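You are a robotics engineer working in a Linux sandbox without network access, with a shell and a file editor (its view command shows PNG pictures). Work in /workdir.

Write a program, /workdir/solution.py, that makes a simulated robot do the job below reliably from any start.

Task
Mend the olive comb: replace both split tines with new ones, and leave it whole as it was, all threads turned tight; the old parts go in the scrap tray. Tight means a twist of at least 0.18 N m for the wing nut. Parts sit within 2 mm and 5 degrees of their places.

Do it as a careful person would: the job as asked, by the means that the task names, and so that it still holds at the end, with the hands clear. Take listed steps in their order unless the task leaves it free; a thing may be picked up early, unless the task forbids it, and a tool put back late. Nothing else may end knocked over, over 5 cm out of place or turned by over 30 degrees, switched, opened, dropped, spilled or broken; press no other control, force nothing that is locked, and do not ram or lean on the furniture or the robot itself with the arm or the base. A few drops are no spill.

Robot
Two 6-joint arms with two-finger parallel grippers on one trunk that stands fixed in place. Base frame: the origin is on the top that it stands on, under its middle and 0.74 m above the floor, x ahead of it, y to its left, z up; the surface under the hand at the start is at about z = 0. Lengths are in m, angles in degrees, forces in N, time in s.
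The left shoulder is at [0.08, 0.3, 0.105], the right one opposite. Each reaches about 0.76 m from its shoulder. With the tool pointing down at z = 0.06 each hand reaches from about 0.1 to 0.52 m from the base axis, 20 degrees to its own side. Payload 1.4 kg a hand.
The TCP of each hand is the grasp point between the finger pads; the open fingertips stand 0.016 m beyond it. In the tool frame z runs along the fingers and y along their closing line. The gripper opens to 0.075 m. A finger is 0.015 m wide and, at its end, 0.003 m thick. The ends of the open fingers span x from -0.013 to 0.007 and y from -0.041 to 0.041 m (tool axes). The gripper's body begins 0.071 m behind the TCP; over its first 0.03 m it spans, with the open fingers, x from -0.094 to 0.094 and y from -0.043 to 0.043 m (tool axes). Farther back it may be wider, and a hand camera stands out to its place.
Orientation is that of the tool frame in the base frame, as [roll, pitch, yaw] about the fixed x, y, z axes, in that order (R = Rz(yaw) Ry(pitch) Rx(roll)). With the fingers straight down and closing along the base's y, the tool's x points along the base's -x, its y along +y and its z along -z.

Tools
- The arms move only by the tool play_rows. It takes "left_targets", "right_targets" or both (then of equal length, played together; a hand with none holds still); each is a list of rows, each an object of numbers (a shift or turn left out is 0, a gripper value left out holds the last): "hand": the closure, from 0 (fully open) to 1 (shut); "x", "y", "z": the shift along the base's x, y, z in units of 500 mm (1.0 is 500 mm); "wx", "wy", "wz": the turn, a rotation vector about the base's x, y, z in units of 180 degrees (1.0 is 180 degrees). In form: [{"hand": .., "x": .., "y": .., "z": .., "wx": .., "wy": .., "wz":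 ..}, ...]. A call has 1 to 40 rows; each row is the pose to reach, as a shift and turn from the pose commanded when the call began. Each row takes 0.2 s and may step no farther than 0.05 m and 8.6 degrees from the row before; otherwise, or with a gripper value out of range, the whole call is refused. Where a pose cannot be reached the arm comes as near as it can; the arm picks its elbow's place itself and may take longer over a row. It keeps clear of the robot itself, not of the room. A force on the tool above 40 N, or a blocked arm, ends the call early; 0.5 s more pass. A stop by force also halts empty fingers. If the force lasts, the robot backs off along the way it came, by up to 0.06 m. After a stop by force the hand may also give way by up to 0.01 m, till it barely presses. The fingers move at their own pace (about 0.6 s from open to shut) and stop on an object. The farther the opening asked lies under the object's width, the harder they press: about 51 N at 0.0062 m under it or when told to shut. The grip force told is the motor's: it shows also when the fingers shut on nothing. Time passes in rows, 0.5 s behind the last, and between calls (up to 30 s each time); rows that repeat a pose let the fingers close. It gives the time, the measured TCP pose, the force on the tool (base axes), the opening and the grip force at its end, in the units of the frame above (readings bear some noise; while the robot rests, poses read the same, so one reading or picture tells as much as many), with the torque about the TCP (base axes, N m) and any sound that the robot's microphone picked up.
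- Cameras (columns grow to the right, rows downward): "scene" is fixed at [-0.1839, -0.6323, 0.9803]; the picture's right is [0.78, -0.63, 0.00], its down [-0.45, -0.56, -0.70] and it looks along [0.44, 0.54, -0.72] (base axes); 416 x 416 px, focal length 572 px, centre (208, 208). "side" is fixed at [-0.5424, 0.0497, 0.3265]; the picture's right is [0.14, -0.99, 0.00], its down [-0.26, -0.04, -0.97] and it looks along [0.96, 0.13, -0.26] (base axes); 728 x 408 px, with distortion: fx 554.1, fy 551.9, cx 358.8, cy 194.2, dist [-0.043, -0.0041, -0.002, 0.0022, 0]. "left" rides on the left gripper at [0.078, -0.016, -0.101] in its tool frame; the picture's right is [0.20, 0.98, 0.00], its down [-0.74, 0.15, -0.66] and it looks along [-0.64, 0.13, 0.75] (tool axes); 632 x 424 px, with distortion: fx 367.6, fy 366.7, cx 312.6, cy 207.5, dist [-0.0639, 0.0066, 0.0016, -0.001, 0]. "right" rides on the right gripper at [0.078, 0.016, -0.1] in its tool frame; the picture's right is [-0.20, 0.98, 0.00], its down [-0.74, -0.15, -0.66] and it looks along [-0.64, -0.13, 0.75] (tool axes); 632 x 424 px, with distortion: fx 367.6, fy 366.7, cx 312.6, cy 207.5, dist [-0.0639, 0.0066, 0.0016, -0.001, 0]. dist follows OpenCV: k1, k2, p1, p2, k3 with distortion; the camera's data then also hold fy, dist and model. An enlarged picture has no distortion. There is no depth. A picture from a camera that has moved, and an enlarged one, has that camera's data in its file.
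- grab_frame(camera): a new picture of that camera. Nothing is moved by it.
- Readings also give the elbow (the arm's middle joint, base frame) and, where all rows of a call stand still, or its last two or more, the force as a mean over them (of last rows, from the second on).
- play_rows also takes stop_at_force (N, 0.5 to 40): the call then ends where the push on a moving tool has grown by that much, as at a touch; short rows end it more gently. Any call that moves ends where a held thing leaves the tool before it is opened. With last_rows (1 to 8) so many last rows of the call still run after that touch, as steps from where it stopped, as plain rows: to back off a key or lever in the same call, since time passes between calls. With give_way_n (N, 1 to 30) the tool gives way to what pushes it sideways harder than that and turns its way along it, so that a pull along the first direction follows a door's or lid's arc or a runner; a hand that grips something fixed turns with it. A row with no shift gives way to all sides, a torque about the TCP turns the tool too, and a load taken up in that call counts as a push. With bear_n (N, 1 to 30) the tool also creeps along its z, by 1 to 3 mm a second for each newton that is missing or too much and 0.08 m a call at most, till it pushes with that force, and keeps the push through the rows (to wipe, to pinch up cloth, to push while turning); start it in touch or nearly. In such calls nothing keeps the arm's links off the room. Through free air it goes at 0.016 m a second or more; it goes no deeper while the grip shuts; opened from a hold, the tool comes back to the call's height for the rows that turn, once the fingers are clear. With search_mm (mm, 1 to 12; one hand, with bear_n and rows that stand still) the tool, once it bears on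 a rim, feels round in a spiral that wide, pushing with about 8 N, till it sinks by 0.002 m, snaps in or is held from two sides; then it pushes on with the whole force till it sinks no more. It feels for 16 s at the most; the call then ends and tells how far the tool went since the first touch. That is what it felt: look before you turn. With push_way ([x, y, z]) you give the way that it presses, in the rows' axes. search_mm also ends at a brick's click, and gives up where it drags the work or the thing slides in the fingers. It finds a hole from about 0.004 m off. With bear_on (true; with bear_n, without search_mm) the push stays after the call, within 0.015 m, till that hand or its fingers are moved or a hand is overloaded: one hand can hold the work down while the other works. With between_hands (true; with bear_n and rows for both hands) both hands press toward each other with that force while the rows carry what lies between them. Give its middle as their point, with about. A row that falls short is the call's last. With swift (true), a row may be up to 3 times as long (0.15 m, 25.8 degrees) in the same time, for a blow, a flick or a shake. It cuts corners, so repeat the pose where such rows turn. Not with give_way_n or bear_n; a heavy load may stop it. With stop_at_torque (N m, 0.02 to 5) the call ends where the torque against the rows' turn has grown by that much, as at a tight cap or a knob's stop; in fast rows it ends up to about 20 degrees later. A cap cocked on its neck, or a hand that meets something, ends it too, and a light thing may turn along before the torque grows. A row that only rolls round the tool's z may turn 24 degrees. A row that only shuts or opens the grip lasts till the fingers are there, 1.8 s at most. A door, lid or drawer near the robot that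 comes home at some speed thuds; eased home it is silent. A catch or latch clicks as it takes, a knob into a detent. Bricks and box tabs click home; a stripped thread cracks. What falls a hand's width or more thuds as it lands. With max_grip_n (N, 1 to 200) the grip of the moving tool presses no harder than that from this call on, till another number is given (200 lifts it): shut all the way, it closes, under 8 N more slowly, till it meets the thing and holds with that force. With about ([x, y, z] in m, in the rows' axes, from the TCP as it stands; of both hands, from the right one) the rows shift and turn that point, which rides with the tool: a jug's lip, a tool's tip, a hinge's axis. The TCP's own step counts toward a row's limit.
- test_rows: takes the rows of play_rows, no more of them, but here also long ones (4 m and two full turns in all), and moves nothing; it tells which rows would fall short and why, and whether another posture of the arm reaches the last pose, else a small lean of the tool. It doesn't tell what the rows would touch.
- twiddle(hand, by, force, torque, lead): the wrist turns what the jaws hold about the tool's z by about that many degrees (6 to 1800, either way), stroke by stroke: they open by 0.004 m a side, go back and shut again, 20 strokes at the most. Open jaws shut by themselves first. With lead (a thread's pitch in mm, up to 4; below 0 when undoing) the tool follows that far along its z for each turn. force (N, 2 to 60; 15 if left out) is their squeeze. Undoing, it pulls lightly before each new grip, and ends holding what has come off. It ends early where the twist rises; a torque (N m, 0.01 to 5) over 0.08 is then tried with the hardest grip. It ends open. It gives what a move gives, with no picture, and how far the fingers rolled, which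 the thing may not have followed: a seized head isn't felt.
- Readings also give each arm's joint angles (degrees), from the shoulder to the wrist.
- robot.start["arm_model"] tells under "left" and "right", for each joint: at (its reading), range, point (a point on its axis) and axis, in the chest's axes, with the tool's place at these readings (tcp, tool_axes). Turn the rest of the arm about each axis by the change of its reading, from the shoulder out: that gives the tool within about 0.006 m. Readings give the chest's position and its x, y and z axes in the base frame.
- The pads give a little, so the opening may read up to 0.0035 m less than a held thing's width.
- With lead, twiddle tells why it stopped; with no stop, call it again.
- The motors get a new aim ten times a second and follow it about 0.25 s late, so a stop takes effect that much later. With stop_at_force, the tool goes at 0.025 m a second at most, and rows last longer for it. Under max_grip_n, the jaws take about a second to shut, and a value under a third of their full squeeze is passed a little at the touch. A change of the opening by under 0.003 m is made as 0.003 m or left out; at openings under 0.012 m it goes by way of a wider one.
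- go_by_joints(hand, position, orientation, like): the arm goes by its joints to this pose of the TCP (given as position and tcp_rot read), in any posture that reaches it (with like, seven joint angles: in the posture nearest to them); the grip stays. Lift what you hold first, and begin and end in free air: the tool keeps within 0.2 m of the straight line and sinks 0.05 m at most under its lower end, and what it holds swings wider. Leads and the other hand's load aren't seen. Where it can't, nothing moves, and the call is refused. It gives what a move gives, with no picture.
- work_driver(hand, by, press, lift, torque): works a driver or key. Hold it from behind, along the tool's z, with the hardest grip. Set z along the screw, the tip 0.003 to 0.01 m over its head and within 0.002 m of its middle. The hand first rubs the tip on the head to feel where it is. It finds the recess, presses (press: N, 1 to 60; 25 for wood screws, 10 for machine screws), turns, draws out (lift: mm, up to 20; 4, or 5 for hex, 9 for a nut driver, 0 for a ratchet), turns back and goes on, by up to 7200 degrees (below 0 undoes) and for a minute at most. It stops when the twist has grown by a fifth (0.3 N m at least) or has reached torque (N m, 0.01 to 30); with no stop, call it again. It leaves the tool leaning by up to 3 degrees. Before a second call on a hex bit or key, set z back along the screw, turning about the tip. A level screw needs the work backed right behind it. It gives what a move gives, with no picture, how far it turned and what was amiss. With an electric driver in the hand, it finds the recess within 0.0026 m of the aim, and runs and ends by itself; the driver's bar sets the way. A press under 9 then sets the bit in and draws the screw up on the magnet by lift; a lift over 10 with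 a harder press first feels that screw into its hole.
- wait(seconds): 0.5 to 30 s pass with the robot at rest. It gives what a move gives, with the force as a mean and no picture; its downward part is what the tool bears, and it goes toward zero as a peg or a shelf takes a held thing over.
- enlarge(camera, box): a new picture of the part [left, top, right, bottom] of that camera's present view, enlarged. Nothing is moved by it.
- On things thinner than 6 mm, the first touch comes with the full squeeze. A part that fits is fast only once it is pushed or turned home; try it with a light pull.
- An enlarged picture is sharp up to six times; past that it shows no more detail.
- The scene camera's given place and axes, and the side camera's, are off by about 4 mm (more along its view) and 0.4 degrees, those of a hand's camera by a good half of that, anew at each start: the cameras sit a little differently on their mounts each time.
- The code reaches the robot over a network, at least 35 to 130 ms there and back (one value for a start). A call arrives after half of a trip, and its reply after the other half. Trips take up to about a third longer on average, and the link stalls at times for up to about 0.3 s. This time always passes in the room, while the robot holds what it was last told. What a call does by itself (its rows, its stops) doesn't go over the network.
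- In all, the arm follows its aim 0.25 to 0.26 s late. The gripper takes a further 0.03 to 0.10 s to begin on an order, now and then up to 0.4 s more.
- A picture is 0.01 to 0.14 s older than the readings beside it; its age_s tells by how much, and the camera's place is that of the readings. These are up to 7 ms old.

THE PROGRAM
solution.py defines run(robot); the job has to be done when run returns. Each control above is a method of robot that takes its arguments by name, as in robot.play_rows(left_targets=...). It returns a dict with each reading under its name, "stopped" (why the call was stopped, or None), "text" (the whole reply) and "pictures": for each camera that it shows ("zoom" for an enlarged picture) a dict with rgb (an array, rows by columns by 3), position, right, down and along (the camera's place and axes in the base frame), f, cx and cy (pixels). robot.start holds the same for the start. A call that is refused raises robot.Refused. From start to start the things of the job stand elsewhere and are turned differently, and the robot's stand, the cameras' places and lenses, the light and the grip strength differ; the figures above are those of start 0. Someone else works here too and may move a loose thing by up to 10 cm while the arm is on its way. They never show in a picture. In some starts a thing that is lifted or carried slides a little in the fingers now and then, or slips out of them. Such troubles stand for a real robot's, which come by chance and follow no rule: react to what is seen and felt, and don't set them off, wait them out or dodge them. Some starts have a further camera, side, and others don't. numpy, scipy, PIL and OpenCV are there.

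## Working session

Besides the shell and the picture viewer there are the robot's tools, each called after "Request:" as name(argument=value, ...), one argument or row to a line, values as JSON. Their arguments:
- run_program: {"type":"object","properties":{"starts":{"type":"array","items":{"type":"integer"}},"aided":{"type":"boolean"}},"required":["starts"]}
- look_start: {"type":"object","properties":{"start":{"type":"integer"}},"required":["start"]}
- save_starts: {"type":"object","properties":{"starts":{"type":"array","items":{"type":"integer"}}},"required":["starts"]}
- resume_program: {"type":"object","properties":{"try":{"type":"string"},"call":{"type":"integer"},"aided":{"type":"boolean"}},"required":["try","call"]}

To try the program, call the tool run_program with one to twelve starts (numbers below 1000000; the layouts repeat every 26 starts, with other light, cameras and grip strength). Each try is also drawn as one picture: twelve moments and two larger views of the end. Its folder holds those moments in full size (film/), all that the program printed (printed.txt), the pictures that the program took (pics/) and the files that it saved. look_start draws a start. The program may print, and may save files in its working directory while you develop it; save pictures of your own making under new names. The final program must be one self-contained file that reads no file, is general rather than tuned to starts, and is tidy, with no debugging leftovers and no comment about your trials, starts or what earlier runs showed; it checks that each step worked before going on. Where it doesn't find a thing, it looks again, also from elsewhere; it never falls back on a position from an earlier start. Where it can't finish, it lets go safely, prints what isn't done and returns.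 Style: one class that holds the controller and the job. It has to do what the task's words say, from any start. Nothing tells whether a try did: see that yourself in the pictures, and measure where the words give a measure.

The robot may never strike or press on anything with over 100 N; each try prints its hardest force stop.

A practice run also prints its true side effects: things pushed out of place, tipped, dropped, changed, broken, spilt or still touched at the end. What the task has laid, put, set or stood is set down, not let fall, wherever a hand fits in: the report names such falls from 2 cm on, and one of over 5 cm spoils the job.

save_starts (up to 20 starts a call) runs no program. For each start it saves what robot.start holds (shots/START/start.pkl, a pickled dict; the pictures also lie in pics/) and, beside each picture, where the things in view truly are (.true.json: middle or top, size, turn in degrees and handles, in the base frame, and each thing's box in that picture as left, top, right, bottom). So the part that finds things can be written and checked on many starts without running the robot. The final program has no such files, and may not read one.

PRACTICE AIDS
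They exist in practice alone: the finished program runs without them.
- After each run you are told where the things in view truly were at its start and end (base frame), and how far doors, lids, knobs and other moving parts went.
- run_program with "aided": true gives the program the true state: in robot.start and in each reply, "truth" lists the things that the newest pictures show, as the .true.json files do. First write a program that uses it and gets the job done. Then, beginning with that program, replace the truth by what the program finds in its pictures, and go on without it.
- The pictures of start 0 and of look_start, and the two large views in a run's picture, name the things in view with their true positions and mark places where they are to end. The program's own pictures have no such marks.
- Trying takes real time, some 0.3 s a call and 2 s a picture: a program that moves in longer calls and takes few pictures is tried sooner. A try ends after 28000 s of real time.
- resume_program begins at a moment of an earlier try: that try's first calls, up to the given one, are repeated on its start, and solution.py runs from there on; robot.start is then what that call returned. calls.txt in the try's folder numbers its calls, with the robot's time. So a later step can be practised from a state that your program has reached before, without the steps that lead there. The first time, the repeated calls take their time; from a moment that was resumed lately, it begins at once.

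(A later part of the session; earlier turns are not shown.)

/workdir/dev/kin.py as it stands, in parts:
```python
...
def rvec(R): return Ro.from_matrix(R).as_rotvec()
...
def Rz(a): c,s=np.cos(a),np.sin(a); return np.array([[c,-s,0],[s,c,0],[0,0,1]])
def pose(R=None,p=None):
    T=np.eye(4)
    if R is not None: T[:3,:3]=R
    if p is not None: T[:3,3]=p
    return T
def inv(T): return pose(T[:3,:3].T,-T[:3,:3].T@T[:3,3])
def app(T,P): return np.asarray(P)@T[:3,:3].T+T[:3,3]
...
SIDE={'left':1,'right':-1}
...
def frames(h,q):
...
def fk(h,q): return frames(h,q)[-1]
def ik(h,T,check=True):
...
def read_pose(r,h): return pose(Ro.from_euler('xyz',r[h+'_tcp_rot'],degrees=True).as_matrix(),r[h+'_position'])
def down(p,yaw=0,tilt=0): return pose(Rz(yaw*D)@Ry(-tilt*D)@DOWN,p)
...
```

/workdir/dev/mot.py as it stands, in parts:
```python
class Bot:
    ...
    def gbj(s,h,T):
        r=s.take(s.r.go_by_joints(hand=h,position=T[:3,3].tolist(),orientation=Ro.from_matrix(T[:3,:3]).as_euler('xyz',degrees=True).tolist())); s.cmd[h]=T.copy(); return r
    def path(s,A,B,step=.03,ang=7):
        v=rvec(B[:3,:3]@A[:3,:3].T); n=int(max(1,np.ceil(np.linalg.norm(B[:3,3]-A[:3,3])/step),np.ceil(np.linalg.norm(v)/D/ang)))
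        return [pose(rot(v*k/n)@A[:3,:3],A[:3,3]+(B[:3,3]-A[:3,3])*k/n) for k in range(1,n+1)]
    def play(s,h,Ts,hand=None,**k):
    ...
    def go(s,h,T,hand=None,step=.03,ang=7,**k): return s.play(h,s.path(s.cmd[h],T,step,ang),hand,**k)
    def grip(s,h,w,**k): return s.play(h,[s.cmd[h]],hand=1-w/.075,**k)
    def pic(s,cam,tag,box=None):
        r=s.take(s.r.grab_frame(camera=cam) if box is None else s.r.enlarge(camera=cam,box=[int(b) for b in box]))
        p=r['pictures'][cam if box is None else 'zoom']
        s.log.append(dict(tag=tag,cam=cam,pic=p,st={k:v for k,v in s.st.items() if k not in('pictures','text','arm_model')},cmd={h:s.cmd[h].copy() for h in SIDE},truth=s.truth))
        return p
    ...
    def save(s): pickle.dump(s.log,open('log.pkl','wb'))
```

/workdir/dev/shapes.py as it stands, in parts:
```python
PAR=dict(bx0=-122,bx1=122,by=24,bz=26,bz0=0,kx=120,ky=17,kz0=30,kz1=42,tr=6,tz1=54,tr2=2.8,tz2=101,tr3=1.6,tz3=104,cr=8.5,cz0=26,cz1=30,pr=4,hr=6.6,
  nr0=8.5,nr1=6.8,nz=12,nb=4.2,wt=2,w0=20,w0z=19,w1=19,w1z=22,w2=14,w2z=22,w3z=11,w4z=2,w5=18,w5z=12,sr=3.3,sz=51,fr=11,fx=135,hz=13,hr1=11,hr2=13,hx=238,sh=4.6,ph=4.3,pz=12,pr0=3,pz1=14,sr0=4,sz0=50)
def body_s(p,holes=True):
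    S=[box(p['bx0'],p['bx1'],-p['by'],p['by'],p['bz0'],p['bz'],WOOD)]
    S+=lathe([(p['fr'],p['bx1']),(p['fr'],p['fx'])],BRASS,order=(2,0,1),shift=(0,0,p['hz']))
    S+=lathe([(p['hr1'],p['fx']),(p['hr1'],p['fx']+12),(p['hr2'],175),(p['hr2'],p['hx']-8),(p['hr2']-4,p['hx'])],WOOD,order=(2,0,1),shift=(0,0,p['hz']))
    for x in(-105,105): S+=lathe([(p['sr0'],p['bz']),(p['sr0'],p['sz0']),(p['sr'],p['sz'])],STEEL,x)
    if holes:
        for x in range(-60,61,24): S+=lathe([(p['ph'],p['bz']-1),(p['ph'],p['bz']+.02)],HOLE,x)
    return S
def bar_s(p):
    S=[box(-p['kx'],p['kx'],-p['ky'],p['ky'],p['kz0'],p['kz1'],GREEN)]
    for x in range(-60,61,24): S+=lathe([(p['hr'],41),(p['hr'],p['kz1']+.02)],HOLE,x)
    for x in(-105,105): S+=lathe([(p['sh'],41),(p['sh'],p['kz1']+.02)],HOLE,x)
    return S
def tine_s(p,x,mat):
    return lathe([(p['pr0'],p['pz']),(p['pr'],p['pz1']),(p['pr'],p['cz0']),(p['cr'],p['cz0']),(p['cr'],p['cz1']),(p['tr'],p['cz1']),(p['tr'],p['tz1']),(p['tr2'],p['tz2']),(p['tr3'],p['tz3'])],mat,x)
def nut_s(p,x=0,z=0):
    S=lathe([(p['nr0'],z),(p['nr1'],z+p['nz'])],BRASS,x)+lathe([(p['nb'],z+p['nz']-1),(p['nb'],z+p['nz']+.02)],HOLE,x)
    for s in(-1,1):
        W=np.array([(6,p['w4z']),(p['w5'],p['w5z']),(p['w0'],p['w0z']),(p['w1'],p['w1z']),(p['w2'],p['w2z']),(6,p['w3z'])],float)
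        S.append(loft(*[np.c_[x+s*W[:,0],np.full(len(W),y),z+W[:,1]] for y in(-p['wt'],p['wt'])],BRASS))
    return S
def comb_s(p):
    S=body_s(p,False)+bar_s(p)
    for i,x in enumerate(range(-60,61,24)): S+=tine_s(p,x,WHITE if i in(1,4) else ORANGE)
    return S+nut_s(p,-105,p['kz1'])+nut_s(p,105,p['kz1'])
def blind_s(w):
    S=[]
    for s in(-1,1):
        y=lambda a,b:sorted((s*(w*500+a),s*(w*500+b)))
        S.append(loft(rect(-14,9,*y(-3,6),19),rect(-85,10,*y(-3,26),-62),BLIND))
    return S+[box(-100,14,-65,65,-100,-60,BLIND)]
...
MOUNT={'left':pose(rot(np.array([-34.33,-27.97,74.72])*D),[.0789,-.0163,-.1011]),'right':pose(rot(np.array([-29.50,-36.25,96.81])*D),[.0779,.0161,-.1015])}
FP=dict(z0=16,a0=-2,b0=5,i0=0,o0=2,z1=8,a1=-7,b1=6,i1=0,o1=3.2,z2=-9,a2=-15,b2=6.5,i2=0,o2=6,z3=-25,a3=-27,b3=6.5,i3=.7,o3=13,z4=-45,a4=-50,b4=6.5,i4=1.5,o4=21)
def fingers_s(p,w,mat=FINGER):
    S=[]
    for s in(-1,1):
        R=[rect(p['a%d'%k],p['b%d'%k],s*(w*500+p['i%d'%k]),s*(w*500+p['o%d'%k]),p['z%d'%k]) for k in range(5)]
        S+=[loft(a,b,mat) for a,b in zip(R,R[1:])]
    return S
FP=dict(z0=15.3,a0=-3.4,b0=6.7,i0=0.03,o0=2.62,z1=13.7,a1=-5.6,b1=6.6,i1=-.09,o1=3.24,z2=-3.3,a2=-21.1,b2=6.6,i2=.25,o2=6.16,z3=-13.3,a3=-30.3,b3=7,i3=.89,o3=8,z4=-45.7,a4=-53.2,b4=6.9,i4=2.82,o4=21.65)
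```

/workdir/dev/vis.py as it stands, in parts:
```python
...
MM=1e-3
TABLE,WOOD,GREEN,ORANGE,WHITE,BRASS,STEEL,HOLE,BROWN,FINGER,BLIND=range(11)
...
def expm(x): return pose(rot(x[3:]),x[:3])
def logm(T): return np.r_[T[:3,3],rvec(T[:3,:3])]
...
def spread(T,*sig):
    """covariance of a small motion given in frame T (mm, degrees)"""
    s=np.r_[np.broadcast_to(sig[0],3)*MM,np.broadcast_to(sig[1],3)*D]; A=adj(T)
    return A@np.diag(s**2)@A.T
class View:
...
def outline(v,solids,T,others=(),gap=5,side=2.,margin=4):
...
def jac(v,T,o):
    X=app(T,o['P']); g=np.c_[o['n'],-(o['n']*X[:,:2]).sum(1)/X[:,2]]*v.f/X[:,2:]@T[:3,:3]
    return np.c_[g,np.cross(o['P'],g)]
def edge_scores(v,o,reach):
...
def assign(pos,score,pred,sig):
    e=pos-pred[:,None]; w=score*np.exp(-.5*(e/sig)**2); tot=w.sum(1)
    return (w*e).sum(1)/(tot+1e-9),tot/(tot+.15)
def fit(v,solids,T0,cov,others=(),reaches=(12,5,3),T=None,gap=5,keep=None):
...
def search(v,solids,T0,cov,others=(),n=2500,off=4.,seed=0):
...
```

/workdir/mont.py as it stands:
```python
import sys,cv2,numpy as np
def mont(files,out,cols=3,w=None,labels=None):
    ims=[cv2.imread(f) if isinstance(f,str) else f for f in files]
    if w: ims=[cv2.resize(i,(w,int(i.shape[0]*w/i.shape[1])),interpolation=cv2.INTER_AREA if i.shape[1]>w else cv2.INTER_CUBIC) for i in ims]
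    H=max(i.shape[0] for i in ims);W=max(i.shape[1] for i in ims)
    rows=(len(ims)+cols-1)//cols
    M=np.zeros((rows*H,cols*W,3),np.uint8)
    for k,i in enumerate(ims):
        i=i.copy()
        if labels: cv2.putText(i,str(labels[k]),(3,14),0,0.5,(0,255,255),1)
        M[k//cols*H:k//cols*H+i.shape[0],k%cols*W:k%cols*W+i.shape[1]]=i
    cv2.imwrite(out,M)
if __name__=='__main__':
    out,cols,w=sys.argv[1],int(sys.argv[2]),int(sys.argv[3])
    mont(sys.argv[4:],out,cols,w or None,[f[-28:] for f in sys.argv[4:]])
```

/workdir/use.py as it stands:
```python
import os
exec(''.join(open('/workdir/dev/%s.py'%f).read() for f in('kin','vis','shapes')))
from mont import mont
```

```bash
cd /workdir && cat > dev/mot2.py <<'EOF'
import os,json
LOG=open('log.txt','w') if os.path.basename(os.path.dirname(os.getcwd()))=='runs' or True else None
def say(*a): print(*a,file=LOG,flush=True)
def mm(T): return ((T[:3,3]*1000).round(1),(rvec(T[:3,:3])/D).round(1))
class Bot2(Bot):
    def __init__(s,robot,load=None):
        Bot.__init__(s,robot); s.mount={h:MOUNT[h].copy() for h in SIDE}; s.dq={'left':np.array([.3,0,.2,1.1,.2,-1.2])*D,'right':np.zeros(6)}; s.n=0; s.m={}
        if load: s.__dict__.update(pickle.load(open(load,'rb')))
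    def take(s,r): s.n+=1; return Bot.take(s,r)
    def mark(s,name):
        pickle.dump({k:getattr(s,k) for k in('cmd','mount','dq','n','m','st','truth')},open(name+'.pkl','wb')); print('mark',name,s.n)
    def q(s,h): return ik(h,s.T(h),False)
    def H(s,h): return fk(h,s.q(h)+s.dq[h])
    def rd(s,h,T): return fk(h,ik(h,T,False)-s.dq[h])
    def w(s,h): return s.st[h+'_gripper_width']
    def cal_mount(s,h):
        V=[]
        for w in (.02,.045,.075):
            s.grip(h,w); V.append((View(s.pic(h,'f',[150,80,480,300])),fingers_s(FP,s.w(h))))
        T0=inv(MOUNT[h]); T=T0.copy(); info=np.linalg.inv(spread(MOUNT[h],2.3,.2))
        for reach in(40,25,15,8,5,3):
            R=[]
            for v,S in V:
                o=outline(v,S,T,(),4,side=1.5); k=o['A']!=o['B']; o={a:b[k] for a,b in o.items()}; R.append((*edge_scores(v,o,reach),jac(v,T,o)))
            pos,sc,J=[np.vstack(c) for c in zip(*R)]; x=np.zeros(6); x0=logm(inv(T0)@T)
            for sig in np.geomspace(reach*.5,max(.6,reach*.15),8):
                e,w=assign(pos,sc,J@x,sig); w=w/sig**2/4; x+=np.linalg.solve(J.T@(J*w[:,None])+info,J.T@(w*e)-info@(x+x0))
            T=T@expm(x)
        s.mount[h]=inv(T); say('mount',mm(inv(MOUNT[h])@s.mount[h]))
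    def zoom(s,h,tag,P,half):
        x=app(inv(s.H(h)@s.mount[h]),P); u=x[:2]/x[2]*367.6+[312.6,207.5]; w=min(half/x[2]*367.6,211); hw=np.array([w*632/424,w]); u=np.clip(u,hw,[632-hw[0],424-hw[1]])
        return s.pic(h,tag,[*(u-hw),*(u+hw)])
    def see(s,h,tag,S,W,sig=(3,1.5),oth=(),coarse=False,pic=None,reaches=(12,5,3),cov=None):
        v=View(s.pic(h,tag,[0,0,632,424]) if pic is None else pic); Ci=inv(s.H(h)@s.mount[h]); T0=Ci@W
        if cov is None: cov=spread(inv(W)@s.H(h),*sig)
        oth=[(blind_s(s.w(h)),inv(s.mount[h]))]+[(a,Ci@b) for a,b in oth]
        T=search(v,S,T0,cov,oth) if coarse else None
        T,c,q,o=fit(v,S,T0,cov,oth,reaches,T=T); s.log[-1].setdefault('o',[]).append(o); s.log[-1]['H']=s.H(h); W2=inv(Ci)@T; s.log[-1]['W']=W2
        say(tag,'see q %.2f n %d'%(q,0 if o is None else len(o['P'])),'moved',*mm(inv(W)@W2)); return W2
    def mv(s,h,T,hand=None,**k):
        return s.go(h,s.rd(h,T),hand,**k)
    def fine(s,h,T,tol=.0005,n=5,lag=.3):
        qt=ik(h,T,False)-s.dq[h]
        for i in range(n+1):
            E=inv(T)@s.H(h); e=qt-s.q(h); say('  fine',*mm(E),'e',(e/D).round(2),'c-r',((ik(h,s.cmd[h],False)-s.q(h))/D).round(2))
            if i==n or (np.linalg.norm(E[:3,3])<tol and np.linalg.norm(rvec(E[:3,:3]))<.6*D): break
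            s.play(h,[fk(h,ik(h,s.cmd[h],False)+e)])
    def show(s,h,tag=''):
        st=s.st; E=s.T(h); C=s.cmd[h]
        say(tag,'t',st['time_s'],'H',s.H(h)[:3,3],'err',((E[:3,3]-C[:3,3])*1000).round(1),(rvec(E[:3,:3]@C[:3,:3].T)/D).round(1),'F',st[h+'_ft_force'],'M',st[h+'_ft_torque'],'w',st[h+'_gripper_width'],st[h+'_grasp_force'])
    def tell(s,*names):
        for t in (s.truth['things'] if isinstance(s.truth,dict) else s.truth):
            if t['name'] in names and 'centre' in t: say('    truth',t['name'],t['centre'],t['yaw'],t['tilt'])
    def extra(s,r): return [l for l in r['text'].split('\n') if not l.startswith(('left_','right_','chest','time_s','stops so far')) and 'allow a turn' not in l]
def grip_at(W,x,z,yaw):
    return W@pose(Rz(yaw*D)@np.diag([1.,-1,-1]),[x*MM,0,z*MM])
def arc(T,c,ang,dz=0,step=7):
    n=int(np.ceil(abs(ang)/step)); return [pose(None,c+[0,0,dz*k/n])@pose(Rz(ang*D*k/n))@pose(None,-c)@T for k in range(1,n+1)]
EOF
cat > dev/e5.py <<'EOF'
def run(robot):
    b=Bot2(robot); h='left'
    try:
        b.gbj(h,down([.36,.30,.15],0,10)); b.cal_mount(h)
        W=pose(Rz(-101*D),[.2837,.251,0]); S=comb_s(PAR)
        b.mv(h,grip_at(W,105,140,180+40),hand=1-30/75)
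        W=b.see(h,'a',S,W,(6,3),coarse=True)
        b.mv(h,grip_at(W,105,100,180)); W=b.see(h,'b',S,W)
        b.fine(h,grip_at(W,105,90,180)); W=b.see(h,'c',S,W)
        b.fine(h,grip_at(W,105,61,180)); W=b.see(h,'d',S,W); b.show(h); b.tell('wing nut','olive comb')
        b.m['W']=W; b.mark('atnut')
        b.grip(h,0); b.show(h,'shut'); W=b.see(h,'e',S,W); b.tell('wing nut','olive comb')
        c=app(W,[.105,0,.061])
        for i in range(4):
            b.play(h,arc(b.cmd[h],c,15,0,4)); b.show(h,'turn'); b.pic(h,'t%d'%i,[0,0,632,424]); b.tell('wing nut','olive comb')
        b.pic('side','side'); b.tell('wing nut','olive comb')
    finally: b.save()
EOF
cat > mk.sh <<'EOF'
cat dev/kin.py dev/vis.py dev/shapes.py dev/mot.py dev/mot2.py dev/$1.py > solution.py
EOF
sh mk.sh e5
cat > vl.py <<'EOF'
import sys,pickle,re,cv2,numpy as np
from use import *
L=pickle.load(open(sys.argv[1]+'/log.pkl','rb'))
S=[l for l in L if re.search(sys.argv[2],l['tag']) and 'pic' in l]
if len(sys.argv)>5: S=S[slice(*[int(x) if x else None for x in sys.argv[5].split(':')])]
def im(l):
    i=View(l['pic']).rgb[...,::-1].copy()
    for o in l.get('o',[]):
        if o is not None:
            for u,n,sh,w in zip(o['u'],o['n'],o['shift'],o['w']):
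                p=(u+n*sh)*16; cv2.circle(i,(int(p[0]),int(p[1])),14,(255,255,0) if w>.4 else (255,0,255),-1,cv2.LINE_AA,4)
    return i
mont([im(l) for l in S],'v/a.png',int(sys.argv[3]),int(sys.argv[4]) or None,[l['tag'] for l in S]); print(len(S))
EOF
```

```text
(no output)
```

Request:
run_program(
  starts=[24],
  aided=true,
)

```text
start 24: the program ran to its end; ended at 24 s after 34 calls; force stops 0; side effects: comb nut is still touched; picture: runs/009_start24/film.png
truly, at the start (base frame, m): olive comb middle [0.272, 0.194, 0.026], turned -101.0 degrees; tine middle [0.295, 0.31, 0.058], turned -101.0 degrees; tine middle [0.594, 0.417, 0.054], turned -135.0 degrees; tine middle [0.286, 0.263, 0.058], turned -101.0 degrees; tine middle [0.281, 0.239, 0.058], turned -101.0 degrees; tine middle [0.559, 0.382, 0.054], turned -135.0 degrees; tine middle [0.272, 0.192, 0.058], turned -101.0 degrees; keeper bar middle [0.284, 0.251, 0.036], turned -101.0 degrees; wing nut middle [0.304, 0.354, 0.053], turned -101.0 degrees; wing nut middle [0.263, 0.148, 0.053], turned -101.0 degrees; split tine middle [0.291, 0.286, 0.058], turned -101.0 degrees; split tine middle [0.277, 0.216, 0.058], turned -101.0 degrees; scrap tray top [0.203, -0.137, 0.004], turned -136.0 degrees; scrap tray middle [0.203, -0.137, 0.014], turned -136.0 degrees; leaflet middle [0.587, 0.087, 0.133], turned -122.0 degrees
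truly, at the end (base frame, m): olive comb middle [0.274, 0.195, 0.026], turned -101.0 degrees; tine middle [0.296, 0.311, 0.058], turned -101.0 degrees; tine middle [0.594, 0.417, 0.054], turned -135.0 degrees; tine middle [0.287, 0.264, 0.058], turned -101.0 degrees; tine middle [0.283, 0.24, 0.058], turned -101.0 degrees; tine middle [0.559, 0.382, 0.054], turned -135.0 degrees; tine middle [0.274, 0.193, 0.058], turned -101.0 degrees; keeper bar middle [0.285, 0.252, 0.036], turned -101.0 degrees; wing nut middle [0.305, 0.355, 0.053], turned -101.0 degrees; wing nut middle [0.266, 0.149, 0.053], turned -43.0 degrees; split tine middle [0.292, 0.287, 0.058], turned -101.0 degrees; split tine middle [0.278, 0.217, 0.058], turned -101.0 degrees; scrap tray top [0.203, -0.137, 0.004], turned -136.0 degrees; scrap tray middle [0.203, -0.137, 0.014], turned -136.0 degrees; leaflet middle [0.587, 0.087, 0.133], turned -122.0 degrees
mark atnut 23
```

```bash
cd /workdir && cat runs/009_start24/log.txt; python3 vl.py runs/009_start24 '^(a|b|c|d|e|t1|t3|side)$' 3 500
```

```text
mount (array([0.3, 0.1, 6.3]), array([-0.1,  0.2,  0.1]))
a see q 0.74 n 434 moved [ 2.6 -3.8 -0.2] [-0.2 -0.6 -0.6]
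b see q 0.76 n 328 moved [0.1 0.  1.3] [-0.   0.2  0.3]
  fine [ 0.   0.2 -8.7] [ 0.2 -0.1 -0.3] e [-0.17  0.08  1.93 -2.12  0.17  0.11] c-r [-0.06 -0.51  0.41 -0.16  0.    0.51]
  fine [-0.3 -1.4 -0.6] [ 0.1 -0.1  0.3] e [ 0.16  0.24 -0.09 -0.19  0.12 -0.16] c-r [ 0.1  -0.27  0.32 -0.34  0.13  0.35]
  fine [ 0.3 -1.4  0.2] [0.1 0.1 0.3] e [ 0.16  0.19 -0.25 -0.08 -0.04 -0.16] c-r [ 0.26 -0.08  0.07 -0.42  0.08  0.18]
  fine [ 0.1 -0.2  0.5] [-0.1 -0.1  0. ] e [ 0.01  0.16 -0.26  0.24  0.01 -0.01] c-r [ 0.27  0.08 -0.19 -0.19  0.09  0.18]
  fine [ 0.4  0.2 -0.2] [-0.  -0.1 -0.1] e [-0.15  0.06  0.   -0.01  0.07 -0.07] c-r [ 0.13  0.14 -0.19 -0.2   0.16  0.11]
  fine [-0.4 -0.1 -0.3] [-0.  -0.1  0.1] e [ 0.06  0.04  0.04 -0.03  0.07 -0.06] c-r [ 0.18  0.18 -0.14 -0.23  0.23  0.05]
c see q 0.77 n 343 moved [-0.4 -0.3  0. ] [-0.1  0.   0.2]
  fine [ -0.8  -0.2 -29.4] [-0.1 -0.1  0.3] e [ 0.13  1.42  5.37 -6.64  0.04 -0.16] c-r [ 0.18  0.18 -0.14 -0.23  0.23  0.05]
  fine [-3.3  3.4 -3.7] [-0.8 -0.4  0.2] e [ 0.22  0.06  0.88 -0.04 -0.1   0.05] c-r [ 0.41  0.24  0.74 -0.27  0.13  0.1 ]
  fine [ 0.6 -1.2  1.6] [ 0.1  0.1 -0.1] e [ 0.05  0.07 -0.46  0.27 -0.03  0.16] c-r [0.46 0.31 0.28 0.   0.1  0.25]
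  fine [ 1.6 -1.4  1.5] [ 0.3  0.2 -0.2] e [-0.12  0.01 -0.39  0.03  0.    0.08] c-r [ 0.33  0.32 -0.11  0.04  0.11  0.34]
  fine [ 1.1 -0.6  0.7] [ 0.3  0.2 -0.2] e [-0.14 -0.14 -0.04 -0.16  0.    0.07] c-r [ 0.2   0.18 -0.15 -0.12  0.11  0.4 ]
  fine [0.  0.1 0.2] [ 0.1 -0.   0.3] e [-0.04 -0.05  0.01 -0.03  0.07 -0.33] c-r [ 0.16  0.13 -0.14 -0.16  0.18  0.08]
d see q 0.75 n 402 moved [-0.7 -0.2 -0.3] [0.  0.  0.1]
 t 17.4 H [0.2596 0.1468 0.0625] err [-1.8  0.  -0.1] [-0.   0.2 -0.1] F [-0.2, -0.2, -0.3] M [0.01, 0.01, 0.0] w 0.0304 0.1
    truth olive comb [0.272, 0.194, 0.026] -101.0 0
    truth wing nut [0.304, 0.354, 0.053] -101.0 0
    truth wing nut [0.263, 0.148, 0.053] -101.0 0
shut t 18.5 H [0.2596 0.147  0.0625] err [-1.8  0.2 -0.1] [0.1 0.2 0. ] F [-0.1, 1.3, -0.4] M [0.06, -0.09, 0.01] w 0.0161 49.7
e see q 0.78 n 318 moved [-0.3  0.1  0.2] [0.  0.1 0. ]
    truth olive comb [0.272, 0.194, 0.026] -101.0 0
    truth wing nut [0.304, 0.354, 0.053] -101.0 0
    truth wing nut [0.263, 0.148, 0.053] -101.0 0
turn t 20.0 H [0.2597 0.1474 0.0625] err [-3.  -0.7 -0.2] [-0.1  0.3 -1. ] F [-1.9, 1.2, 0.6] M [-0.03, 0.13, -0.08] w 0.0161 50.5
    truth olive comb [0.272, 0.194, 0.026] -101.0 0
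    truth wing nut [0.304, 0.354, 0.053] -101.0 0
    truth wing nut [0.263, 0.148, 0.053] -88.0 0
turn t 21.4 H [0.2599 0.1478 0.0624] err [-3.8 -1.9 -0.4] [-0.4  0.4 -1.1] F [-2.4, 0.4, 0.6] M [-0.04, 0.12, -0.07] w 0.0161 49.8
    truth olive comb [0.272, 0.194, 0.026] -101.0 0
    truth wing nut [0.304, 0.354, 0.053] -101.0 0
    truth wing nut [0.263, 0.148, 0.053] -73.0 0
turn t 22.9 H [0.2611 0.1486 0.0624] err [-3.  -2.8 -0.4] [-1.1  0.5 -0.7] F [-2.7, -0.2, 0.0] M [0.08, -0.01, -0.07] w 0.0161 50.5
    truth olive comb [0.273, 0.195, 0.026] -101.0 0
    truth wing nut [0.305, 0.355, 0.053] -101.0 0
    truth wing nut [0.265, 0.149, 0.053] -57.0 0
turn t 24.3 H [0.2617 0.1493 0.0628] err [-2.3 -3.9 -0.1] [-1.2  0.5 -0.8] F [-2.4, -0.2, -0.5] M [0.03, -0.05, -0.1] w 0.0161 49.9
    truth olive comb [0.274, 0.195, 0.026] -101.0 0
    truth wing nut [0.305, 0.355, 0.053] -101.0 0
    truth wing nut [0.266, 0.149, 0.053] -43.0 0
    truth olive comb [0.274, 0.195, 0.026] -101.0 0
    truth wing nut [0.305, 0.355, 0.053] -101.0 0
    truth wing nut [0.266, 0.149, 0.053] -43.0 0
8
```

View /workdir/v/a.png

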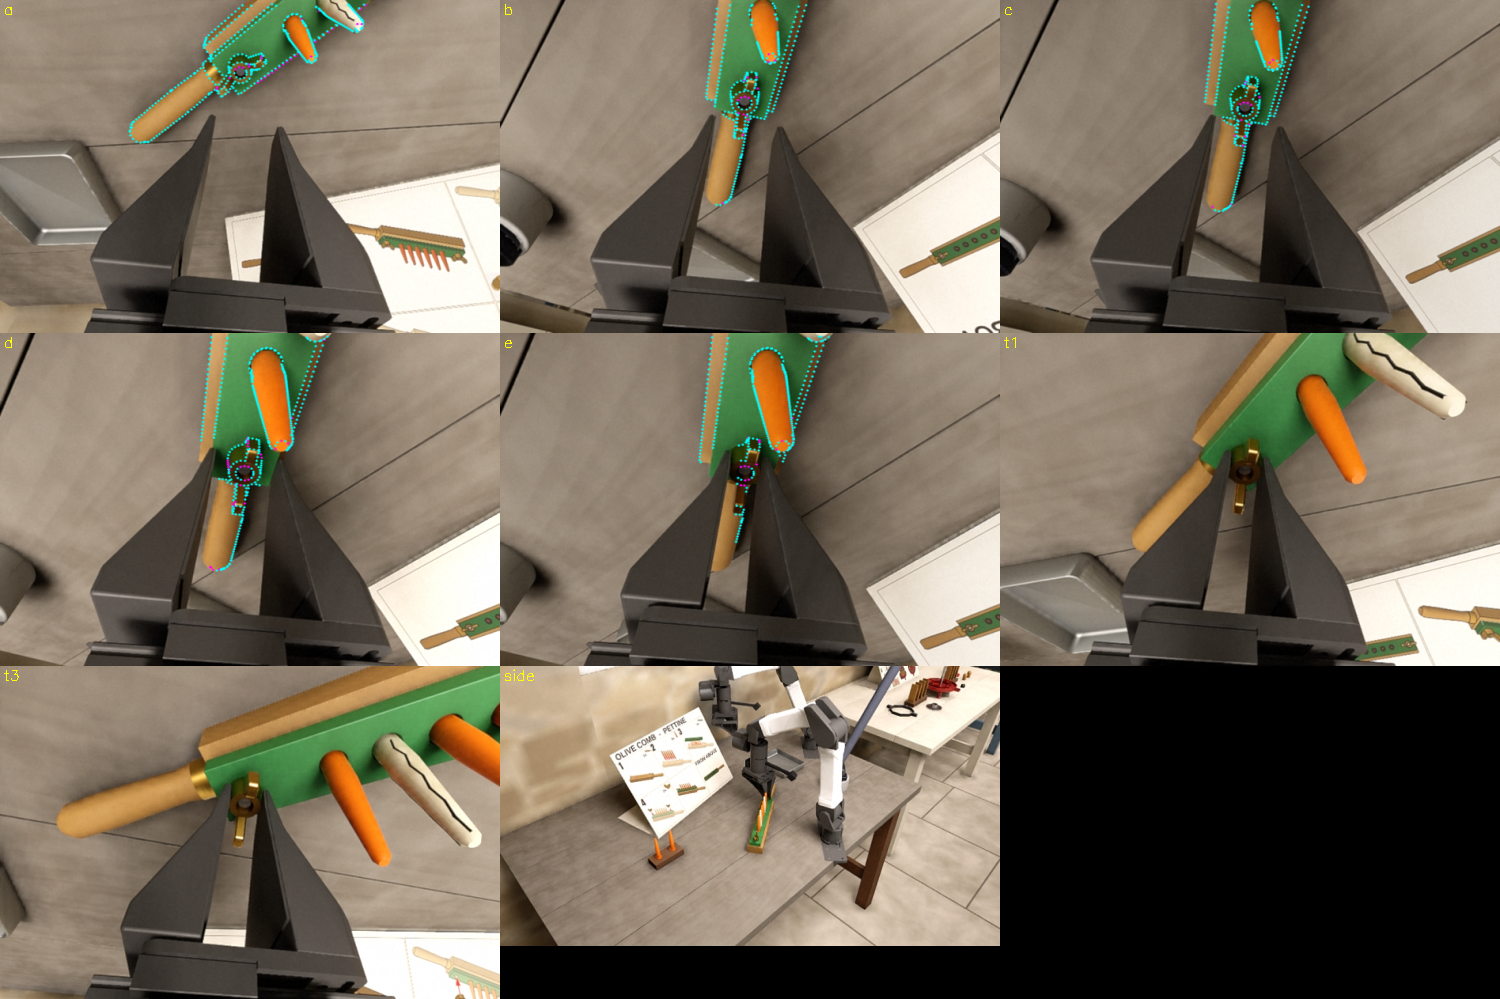

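```bash
cd /workdir && cat > dev/e6.py <<'EOF'
def run(robot):
    b=Bot2(robot,'/workdir/runs/009_start24/atnut.pkl'); h='left'
    try:
        for i in range(4):
            r=b.take(robot.twiddle(hand=h,by=-180,force=30,lead=-1.25)); say(b.extra(r),r['stopped'],b.st['left_joint angles']); b.show(h)
            b.pic(h,'t%d'%i,[0,0,632,424]); b.tell('wing nut','olive comb')
    finally: b.save()
EOF
sh mk.sh e6
```

```text
(no output)
```

Request:
resume_program(
  try="009_start24",
  call=23,
  aided=true,
)

```text
start 24: the program ran to its end; ended at 273 s after 8 calls; force stops 0; side effects: comb tine is still touched; comb nut is still touched; picture: runs/010_start24/film.png
truly, at the start (base frame, m): olive comb middle [0.272, 0.194, 0.026], turned -101.0 degrees; tine middle [0.295, 0.31, 0.058], turned -101.0 degrees; tine middle [0.594, 0.417, 0.054], turned -135.0 degrees; tine middle [0.286, 0.263, 0.058], turned -101.0 degrees; tine middle [0.281, 0.239, 0.058], turned -101.0 degrees; tine middle [0.559, 0.382, 0.054], turned -135.0 degrees; tine middle [0.272, 0.192, 0.058], turned -101.0 degrees; keeper bar middle [0.284, 0.251, 0.036], turned -101.0 degrees; wing nut middle [0.304, 0.354, 0.053], turned -101.0 degrees; wing nut middle [0.263, 0.148, 0.053], turned -101.0 degrees; split tine middle [0.291, 0.286, 0.058], turned -101.0 degrees; split tine middle [0.277, 0.216, 0.058], turned -101.0 degrees; scrap tray top [0.203, -0.137, 0.004], turned -136.0 degrees; scrap tray middle [0.203, -0.137, 0.014], turned -136.0 degrees; leaflet middle [0.587, 0.087, 0.133], turned -122.0 degrees
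truly, at the end (base frame, m): olive comb middle [0.28, 0.187, 0.026], turned -102.0 degrees; tine middle [0.305, 0.302, 0.058], turned -103.0 degrees; tine middle [0.594, 0.417, 0.054], turned -135.0 degrees; tine middle [0.295, 0.255, 0.058], turned -104.0 degrees; tine middle [0.29, 0.232, 0.058], turned -101.0 degrees; tine middle [0.559, 0.382, 0.054], turned -135.0 degrees; tine middle [0.28, 0.185, 0.058], turned -105.0 degrees; keeper bar middle [0.292, 0.243, 0.036], turned -103.0 degrees; wing nut middle [0.315, 0.346, 0.053], turned -102.0 degrees; wing nut middle [0.27, 0.141, 0.053], turned 77.0 degrees; split tine middle [0.3, 0.279, 0.058], turned -101.0 degrees; split tine middle [0.284, 0.208, 0.058], turned -103.0 degrees; scrap tray top [0.203, -0.137, 0.004], turned -136.0 degrees; scrap tray middle [0.203, -0.137, 0.014], turned -136.0 degrees; leaflet middle [0.587, 0.087, 0.133], turned -122.0 degrees
```

```bash
cd /workdir && cat runs/010_start24/log.txt; python3 vl.py runs/010_start24 '.' 4 380
```

```text
['fingers rolled: -172.0', 'strokes: 4'] None [27.2, -7.0, 0.0, 126.1, 61.1, 88.1, 117.7]
 t 87.8 H [0.2594 0.1501 0.0599] err [-2.5  4.8 -1.5] [  -0.8   -4.  -166.6] F [0.1, -0.1, -0.6] M [-0.01, 0.01, 0.02] w 0.0747 0.0
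    truth olive comb [0.253, 0.197, 0.026] -79.0 0
    truth wing nut [0.222, 0.357, 0.053] -79.0 0
    truth wing nut [0.262, 0.151, 0.053] 75.0 0
['fingers rolled: -3.0', 'strokes: 3'] None [26.8, -7.0, 0.0, 126.6, 60.4, 88.3, 117.3]
 t 161.6 H [0.2609 0.152  0.0578] err [-1.   6.8 -3.6] [  -0.4   -4.  -166.5] F [1.4, -0.9, 0.4] M [0.04, 0.01, 0.02] w 0.0747 0.1
    truth olive comb [0.263, 0.199, 0.026] -89.0 0
    truth wing nut [0.259, 0.362, 0.053] -89.0 0
    truth wing nut [0.264, 0.152, 0.053] 83.0 0
['fingers rolled: 0.0', 'strokes: 0', 'stopped: the grip shut on nothing'] the grip shut on nothing [25.4, -0.1, 0.0, 116.5, 64.2, 89.3, 75.5]
 t 206.1 H [0.2652 0.1547 0.0736] err [ 3.6 10.2 11.5] [  0.6   2.7 152.8] F [0.3, 0.4, 1.5] M [-0.07, -0.07, 0.09] w 0.0112 27.8
    truth olive comb [0.289, 0.19, 0.026] -109.0 0
    truth wing nut [0.341, 0.344, 0.053] -108.0 0
    truth wing nut [0.274, 0.145, 0.053] 104.0 0
['fingers rolled: -8.0', 'strokes: 1', 'stopped: the grip shut on nothing'] the grip shut on nothing [25.2, -4.4, 0.0, 120.7, 63.2, 89.7, 99.5]
 t 272.6 H [0.2693 0.1546 0.0724] err [ 7.5  9.7 10.8] [ -1.4   2.8 177.1] F [-0.5, 0.8, 2.7] M [0.12, -0.05, 0.02] w 0.005 49.7
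    truth olive comb [0.28, 0.187, 0.026] -102.0 0
    truth wing nut [0.315, 0.346, 0.053] -102.0 0
    truth wing nut [0.27, 0.141, 0.053] 77.0 0
4
```

View /workdir/v/a.png

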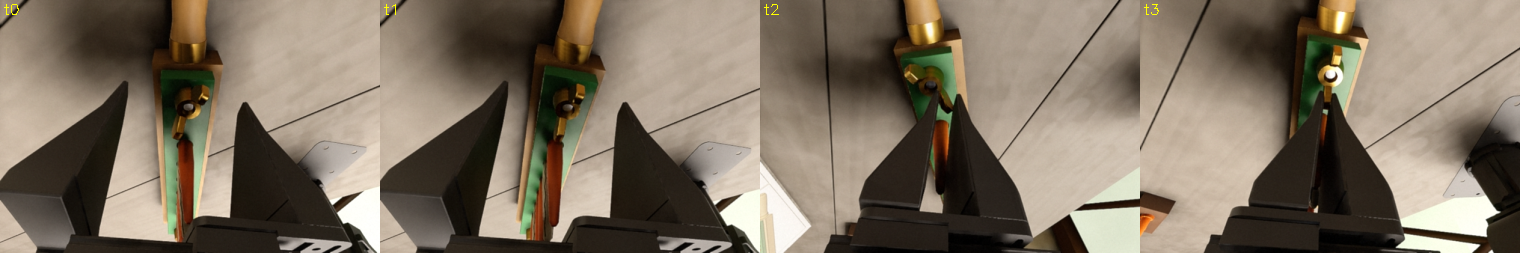

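```bash
cd /workdir && cat > t2.py <<'EOF'
from use import *
h='left'
def grav(q):
    F=frames(h,q); ax=[F[0][:3,2],F[1][:3,1],F[2][:3,1],F[3][:3,1],F[4][:3,2],F[5][:3,0]]
    m=[(1,1.47,[0,0,.13]),(2,.98,[.12,0,.054]),(3,.47,[.06,0,.05]),(4,.4,[.03,0,0]),(5,.6,[.08,0,0])]
    return np.array([sum(np.cross(app(F[k],c)-F[j][:3,3],[0,0,-9.81*ms])@ax[j] for k,ms,c in m if k>=j) for j in range(6)])
for s in (50,76):
    L=pickle.load(open(f'runs/007_start{s}/log.pkl','rb'))[3:]
    C=np.array([ik(h,l['cmd'][h],False) for l in L])/D; R=np.array([ik(h,read_pose(l['st'],h),False) for l in L])/D
    E=(C-R)[1:]; dC=np.diff(C,axis=0); G=np.array([grav(q*D) for q in R[1:]])
    im=np.full((300,1500,3),255,np.uint8)
    for j in range(6):
        k=np.abs(dC[:,j])>1.5; A=np.c_[np.sign(dC[k,j]),np.ones(k.sum()),G[k,j]-G[:,j].mean()]; x=np.linalg.lstsq(A,E[k,j],rcond=None)[0]
        print(s,j,x.round(2),(E[k,j]-A@x).std().round(2),G[:,j].mean().round(1))
        cv2.line(im,(j*250,150),(j*250+240,150),(0,0,0)); cv2.line(im,(j*250+120,0),(j*250+120,300),(0,0,0))
        for a,e in zip(dC[:,j],E[:,j]): cv2.circle(im,(int(j*250+120+np.arcsinh(a)*22),int(150-e*140)),2,(0,0,255),-1)
    cv2.imwrite(f'v/f{s}.png',im)
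mont(['v/f50.png','v/f76.png'],'v/a.png',1)
EOF
python3 t2.py
```

```text
50 0 [  7.79 -43.07   0.  ] 65.54 0.0
50 1 [ 7.42 12.06 -5.56] 10.4 0.5
50 2 [  3.75 -10.2   10.75] 8.28 4.8
50 3 [  2.4  -13.72  30.53] 6.79 0.1
50 4 [  7.91   9.32 102.71] 10.74 0.1
50 5 [ 8.75 10.03 -0.  ] 88.85 0.0
76 0 [4.91 9.25 0.  ] 40.05 0.0
76 1 [ 6.58 12.18 -6.1 ] 8.69 0.8
76 2 [ 2.92 -8.12 21.46] 8.31 5.1
76 3 [ 1.25 -2.02  3.83] 4.71 0.5
76 4 [ 8.15  5.19 95.93] 10.89 0.0
76 5 [  1.19 -13.97  -0.  ] 55.25 -0.0
```

View /workdir/v/a.png

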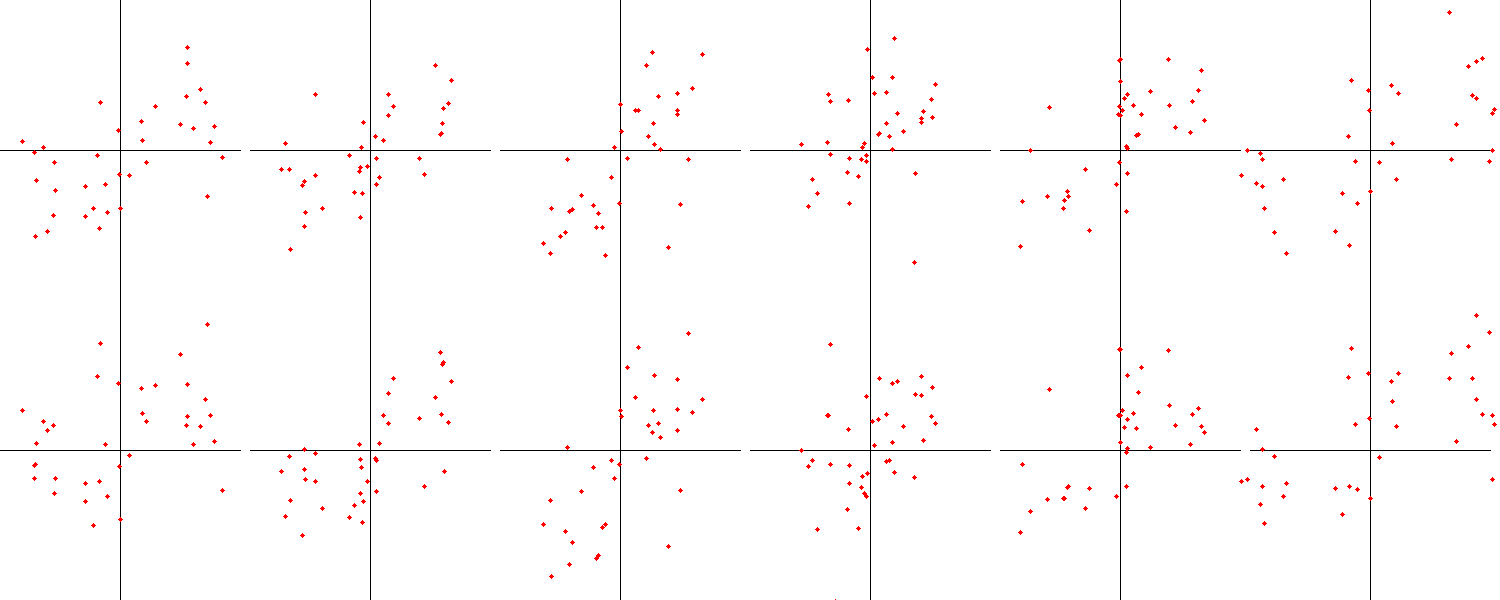

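```bash
cd /workdir && cat >> dev/mot2.py <<'EOF'
def rest_s(p,nuts=()):
    S=body_s(p,False)+bar_s(p)
    for i,x in enumerate(range(-60,61,24)): S+=tine_s(p,x,WHITE if i in(1,4) else ORANGE)
    return S
class Bot3(Bot2):
    def run(s,h,Ts,hand=None,lag=.3,**k):
        """model poses, with the joints' lag added"""
        Q=np.array([s.q(h)+s.dq[h]]+[ik(h,T,False) for T in Ts]); V=np.diff(Q,axis=0)
        return s.play(h,[fk(h,q-s.dq[h]+lag*D*np.tanh(v/(.15*D))) for q,v in zip(Q[1:],V)],hand,**k)
    def to(s,h,T,hand=None,step=.02,ang=6.5,**k): return s.run(h,s.path(s.H(h),T,step,ang),hand,**k)
    def fine(s,h,T,tol=.0005,n=6,loud=False):
        qt=ik(h,T,False)-s.dq[h]
        for i in range(n+1):
            E=inv(T)@s.H(h); e=qt-s.q(h)
            if loud: say('  fine',*mm(E),'e',(e/D).round(2),'c-r',((ik(h,s.cmd[h],False)-s.q(h))/D).round(2))
            if i==n or (np.linalg.norm(E[:3,3])<tol and np.linalg.norm(rvec(E[:3,:3]))<.6*D): break
            s.play(h,[fk(h,ik(h,s.cmd[h],False)+e)])
        say('  fine',i,*mm(E))
    def seenut(s,h,tag,W,x,z,yaw,pic,S,sz=1.,sy=6,sl=.15):
        N=W@pose(Rz(yaw*D),[x*MM,0,z*MM]); cov=np.diag(np.r_[sl*MM,sl*MM,sz*MM,.2*D,.2*D,sy*D]**2)
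        N=s.see(h,tag,nut_s(PAR),N,oth=[(S,W)],pic=pic,cov=cov,reaches=(20,10,5,4)); E=inv(W)@N
        return E[2,3]/MM,np.arctan2(E[1,0],E[0,0])/D
EOF
cat > dev/e7.py <<'EOF'
def run(robot):
    b=Bot3(robot,'/workdir/runs/009_start24/atnut.pkl'); h='left'; W=b.m['W']; S=rest_s(PAR); t0=time.time()
    try:
        z=42; yaw=0; x=105; a=0; tot=0
        for i in range(9):
            b.grip(h,0); b.show(h,'shut'); a1=100
            c=app(W,[x*MM,0,0]); dz=(a1-a)/360*1.25
            b.run(h,arc(b.H(h),c,a1-a,dz*MM,6)); b.show(h,'turned'); tot+=a1-a
            b.grip(h,.028); z+=dz; yaw=a1
            b.to(h,pose(None,[0,0,.027])@b.H(h)); a=a1-180
            b.run(h,arc(b.H(h),c,-110)); 
            W=b.see(h,'s%d'%i,S,W,(5,2),oth=[(nut_s(PAR),W@pose(Rz(yaw*D),[x*MM,0,z*MM]))],reaches=(20,10,5,3))
            z,yaw=b.seenut(h,'n%d'%i,W,x,z,yaw,b.zoom(h,'n%d'%i,app(W,[x*MM,0,(z+10)*MM]),.03),S); b.tell('wing nut','olive comb')
            say('== total',tot,'z %.2f yaw %.1f'%(z,yaw),'real',round(time.time()-t0))
            a=yaw-180; b.run(h,arc(b.H(h),app(W,[x*MM,0,0]),-70)); b.to(h,grip_at(W,x,z+44,180+a)); b.to(h,grip_at(W,x,z+19,180+a),step=.008); b.fine(h,grip_at(W,x,z+19,180+a),.0008)
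            b.m.update(W=W,z=z,a=a); b.mark('s%d'%i)
    finally: b.save()
EOF
sh mk.sh e7
```

```text
(no output)
```

Request:
resume_program(
  try="009_start24",
  call=23,
  aided=true,
)

```text
start 24: the program crashed; ended at 32 s after 10 calls; force stops 0; side effects: none; picture: runs/011_start24/film.png
truly, at the start (base frame, m): olive comb middle [0.272, 0.194, 0.026], turned -101.0 degrees; tine middle [0.295, 0.31, 0.058], turned -101.0 degrees; tine middle [0.594, 0.417, 0.054], turned -135.0 degrees; tine middle [0.286, 0.263, 0.058], turned -101.0 degrees; tine middle [0.281, 0.239, 0.058], turned -101.0 degrees; tine middle [0.559, 0.382, 0.054], turned -135.0 degrees; tine middle [0.272, 0.192, 0.058], turned -101.0 degrees; keeper bar middle [0.284, 0.251, 0.036], turned -101.0 degrees; wing nut middle [0.304, 0.354, 0.053], turned -101.0 degrees; wing nut middle [0.263, 0.148, 0.053], turned -101.0 degrees; split tine middle [0.291, 0.286, 0.058], turned -101.0 degrees; split tine middle [0.277, 0.216, 0.058], turned -101.0 degrees; scrap tray top [0.203, -0.137, 0.004], turned -136.0 degrees; scrap tray middle [0.203, -0.137, 0.014], turned -136.0 degrees; leaflet middle [0.587, 0.087, 0.133], turned -122.0 degrees
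truly, at the end (base frame, m): olive comb middle [0.272, 0.194, 0.026], turned -101.0 degrees; tine middle [0.296, 0.31, 0.058], turned -101.0 degrees; tine middle [0.594, 0.417, 0.054], turned -135.0 degrees; tine middle [0.286, 0.263, 0.058], turned -101.0 degrees; tine middle [0.281, 0.239, 0.058], turned -101.0 degrees; tine middle [0.559, 0.382, 0.054], turned -135.0 degrees; tine middle [0.272, 0.192, 0.058], turned -101.0 degrees; keeper bar middle [0.284, 0.251, 0.036], turned -102.0 degrees; wing nut middle [0.304, 0.354, 0.053], turned -101.0 degrees; wing nut middle [0.263, 0.148, 0.053], turned -2.0 degrees; split tine middle [0.291, 0.286, 0.058], turned -101.0 degrees; split tine middle [0.276, 0.216, 0.058], turned -101.0 degrees; scrap tray top [0.203, -0.137, 0.004], turned -136.0 degrees; scrap tray middle [0.203, -0.137, 0.014], turned -136.0 degrees; leaflet middle [0.587, 0.087, 0.133], turned -122.0 degrees
   ! None ['left hand out of reach, approached as far as the arm can: row 8 (row 8: joint 6 at its end (1 is at the shoulder); short by 0.001 m and 4.0 degrees)']
Traceback (most recent call last):
  File "solution.py", line 381, in run
    a=yaw-180; b.run(h,arc(b.H(h),app(W,[x*MM,0,0]),-70)); b.to(h,grip_at(W,x,z+44,180+a)); b.to(h,grip_at(W,x,z+19,180+a),step=.008); b.fine(h,grip_at(W,x,z+19,180+a),.0008)
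                                                                                            ~~~~^^^^^^^^^^^^^^^^^^^^^^^^^^^^^^^^^^^^^
  File "solution.py", line 354, in to
    def to(s,h,T,hand=None,step=.02,ang=6.5,**k): return s.run(h,s.path(s.H(h),T,step,ang),hand,**k)
                                                         ~~~~~^^^^^^^^^^^^^^^^^^^^^^^^^^^^^^^^^^^^^^
  File "solution.py", line 353, in run
    return s.play(h,[fk(h,q-s.dq[h]+lag*D*np.tanh(v/(.15*D))) for q,v in zip(Q[1:],V)],hand,**k)
           ~~~~~~^^^^^^^^^^^^^^^^^^^^^^^^^^^^^^^^^^^^^^^^^^^^^^^^^^^^^^^^^^^^^^^^^^^^^^^^^^^^^^^
  File "solution.py", line 264, in play
    r=s.take(s.r.play_rows(**{h+'_targets':rows},**k)); s.cmd[h]=T.copy()
             ~~~~~~~~~~~~~^^^^^^^^^^^^^^^^^^^^^^^^^^^
Refused: row 1 steps farther than a row can; nothing moved
```

```bash
cd /workdir && cat runs/011_start24/log.txt; sed -i 's/a1=100/a1=122/; s/a=yaw-180; b.run(h,arc(b.H(h),app(W,\[x\*MM,0,0\]),-70))/a=yaw-180; b.run(h,arc(b.H(h),app(W,[x*MM,0,0]),-60))/; s/b.grip(h,.028)/b.grip(h,.024)/' dev/e7.py; sh mk.sh e7
```

```text
shut t 18.5 H [0.2598 0.1469 0.0625] err [-1.6  0.1 -0.1] [0.1 0.2 0. ] F [-2.3, 0.4, 0.3] M [0.02, -0.02, 0.02] w 0.0161 49.5
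turned t 22.4 H [0.2594 0.1475 0.0629] err [-0.2 -1.8 -0. ] [ 0.   0.2 -0.9] F [2.0, -1.5, 1.0] M [-0.13, -0.04, -0.01] w 0.0161 49.9
s0 see q 0.78 n 243 moved [0.9 1.  0.8] [ 0.3 -0.1 -0.4]
n0 see q 0.57 n 241 moved [ 0.1  0.1 -0.8] [ 0.1  0.1 -1.7]
    truth olive comb [0.272, 0.194, 0.026] -101.0 0
    truth wing nut [0.304, 0.354, 0.053] -101.0 0
    truth wing nut [0.263, 0.148, 0.053] -2.0 0
== total 100 z 41.54 yaw 98.3 real 27
```

Request:
resume_program(
  try="009_start24",
  call=23,
  aided=true,
)

```text
start 24: the program ran to its end; ended at 202 s after 116 calls; force stops 0; side effects: none; picture: runs/012_start24/film.png
truly, at the start (base frame, m): olive comb middle [0.272, 0.194, 0.026], turned -101.0 degrees; tine middle [0.295, 0.31, 0.058], turned -101.0 degrees; tine middle [0.594, 0.417, 0.054], turned -135.0 degrees; tine middle [0.286, 0.263, 0.058], turned -101.0 degrees; tine middle [0.281, 0.239, 0.058], turned -101.0 degrees; tine middle [0.559, 0.382, 0.054], turned -135.0 degrees; tine middle [0.272, 0.192, 0.058], turned -101.0 degrees; keeper bar middle [0.284, 0.251, 0.036], turned -101.0 degrees; wing nut middle [0.304, 0.354, 0.053], turned -101.0 degrees; wing nut middle [0.263, 0.148, 0.053], turned -101.0 degrees; split tine middle [0.291, 0.286, 0.058], turned -101.0 degrees; split tine middle [0.277, 0.216, 0.058], turned -101.0 degrees; scrap tray top [0.203, -0.137, 0.004], turned -136.0 degrees; scrap tray middle [0.203, -0.137, 0.014], turned -136.0 degrees; leaflet middle [0.587, 0.087, 0.133], turned -122.0 degrees
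truly, at the end (base frame, m): olive comb middle [0.267, 0.191, 0.026], turned -98.0 degrees; tine middle [0.283, 0.308, 0.058], turned -98.0 degrees; tine middle [0.594, 0.417, 0.054], turned -135.0 degrees; tine middle [0.276, 0.26, 0.058], turned -98.0 degrees; tine middle [0.273, 0.236, 0.058], turned -98.0 degrees; tine middle [0.559, 0.382, 0.054], turned -135.0 degrees; tine middle [0.266, 0.189, 0.058], turned -98.0 degrees; keeper bar middle [0.274, 0.248, 0.036], turned -98.0 degrees; wing nut middle [0.289, 0.352, 0.053], turned -98.0 degrees; wing nut middle [0.26, 0.144, 0.058], turned 22.0 degrees; split tine middle [0.279, 0.284, 0.058], turned -98.0 degrees; split tine middle [0.27, 0.212, 0.058], turned -98.0 degrees; scrap tray top [0.203, -0.137, 0.004], turned -136.0 degrees; scrap tray middle [0.203, -0.137, 0.014], turned -136.0 degrees; leaflet middle [0.587, 0.087, 0.133], turned -122.0 degrees
mark s0 34
mark s1 44
mark s2 58
mark s3 73
mark s4 83
mark s5 99
mark s6 113
mark s7 123
mark s8 139
```

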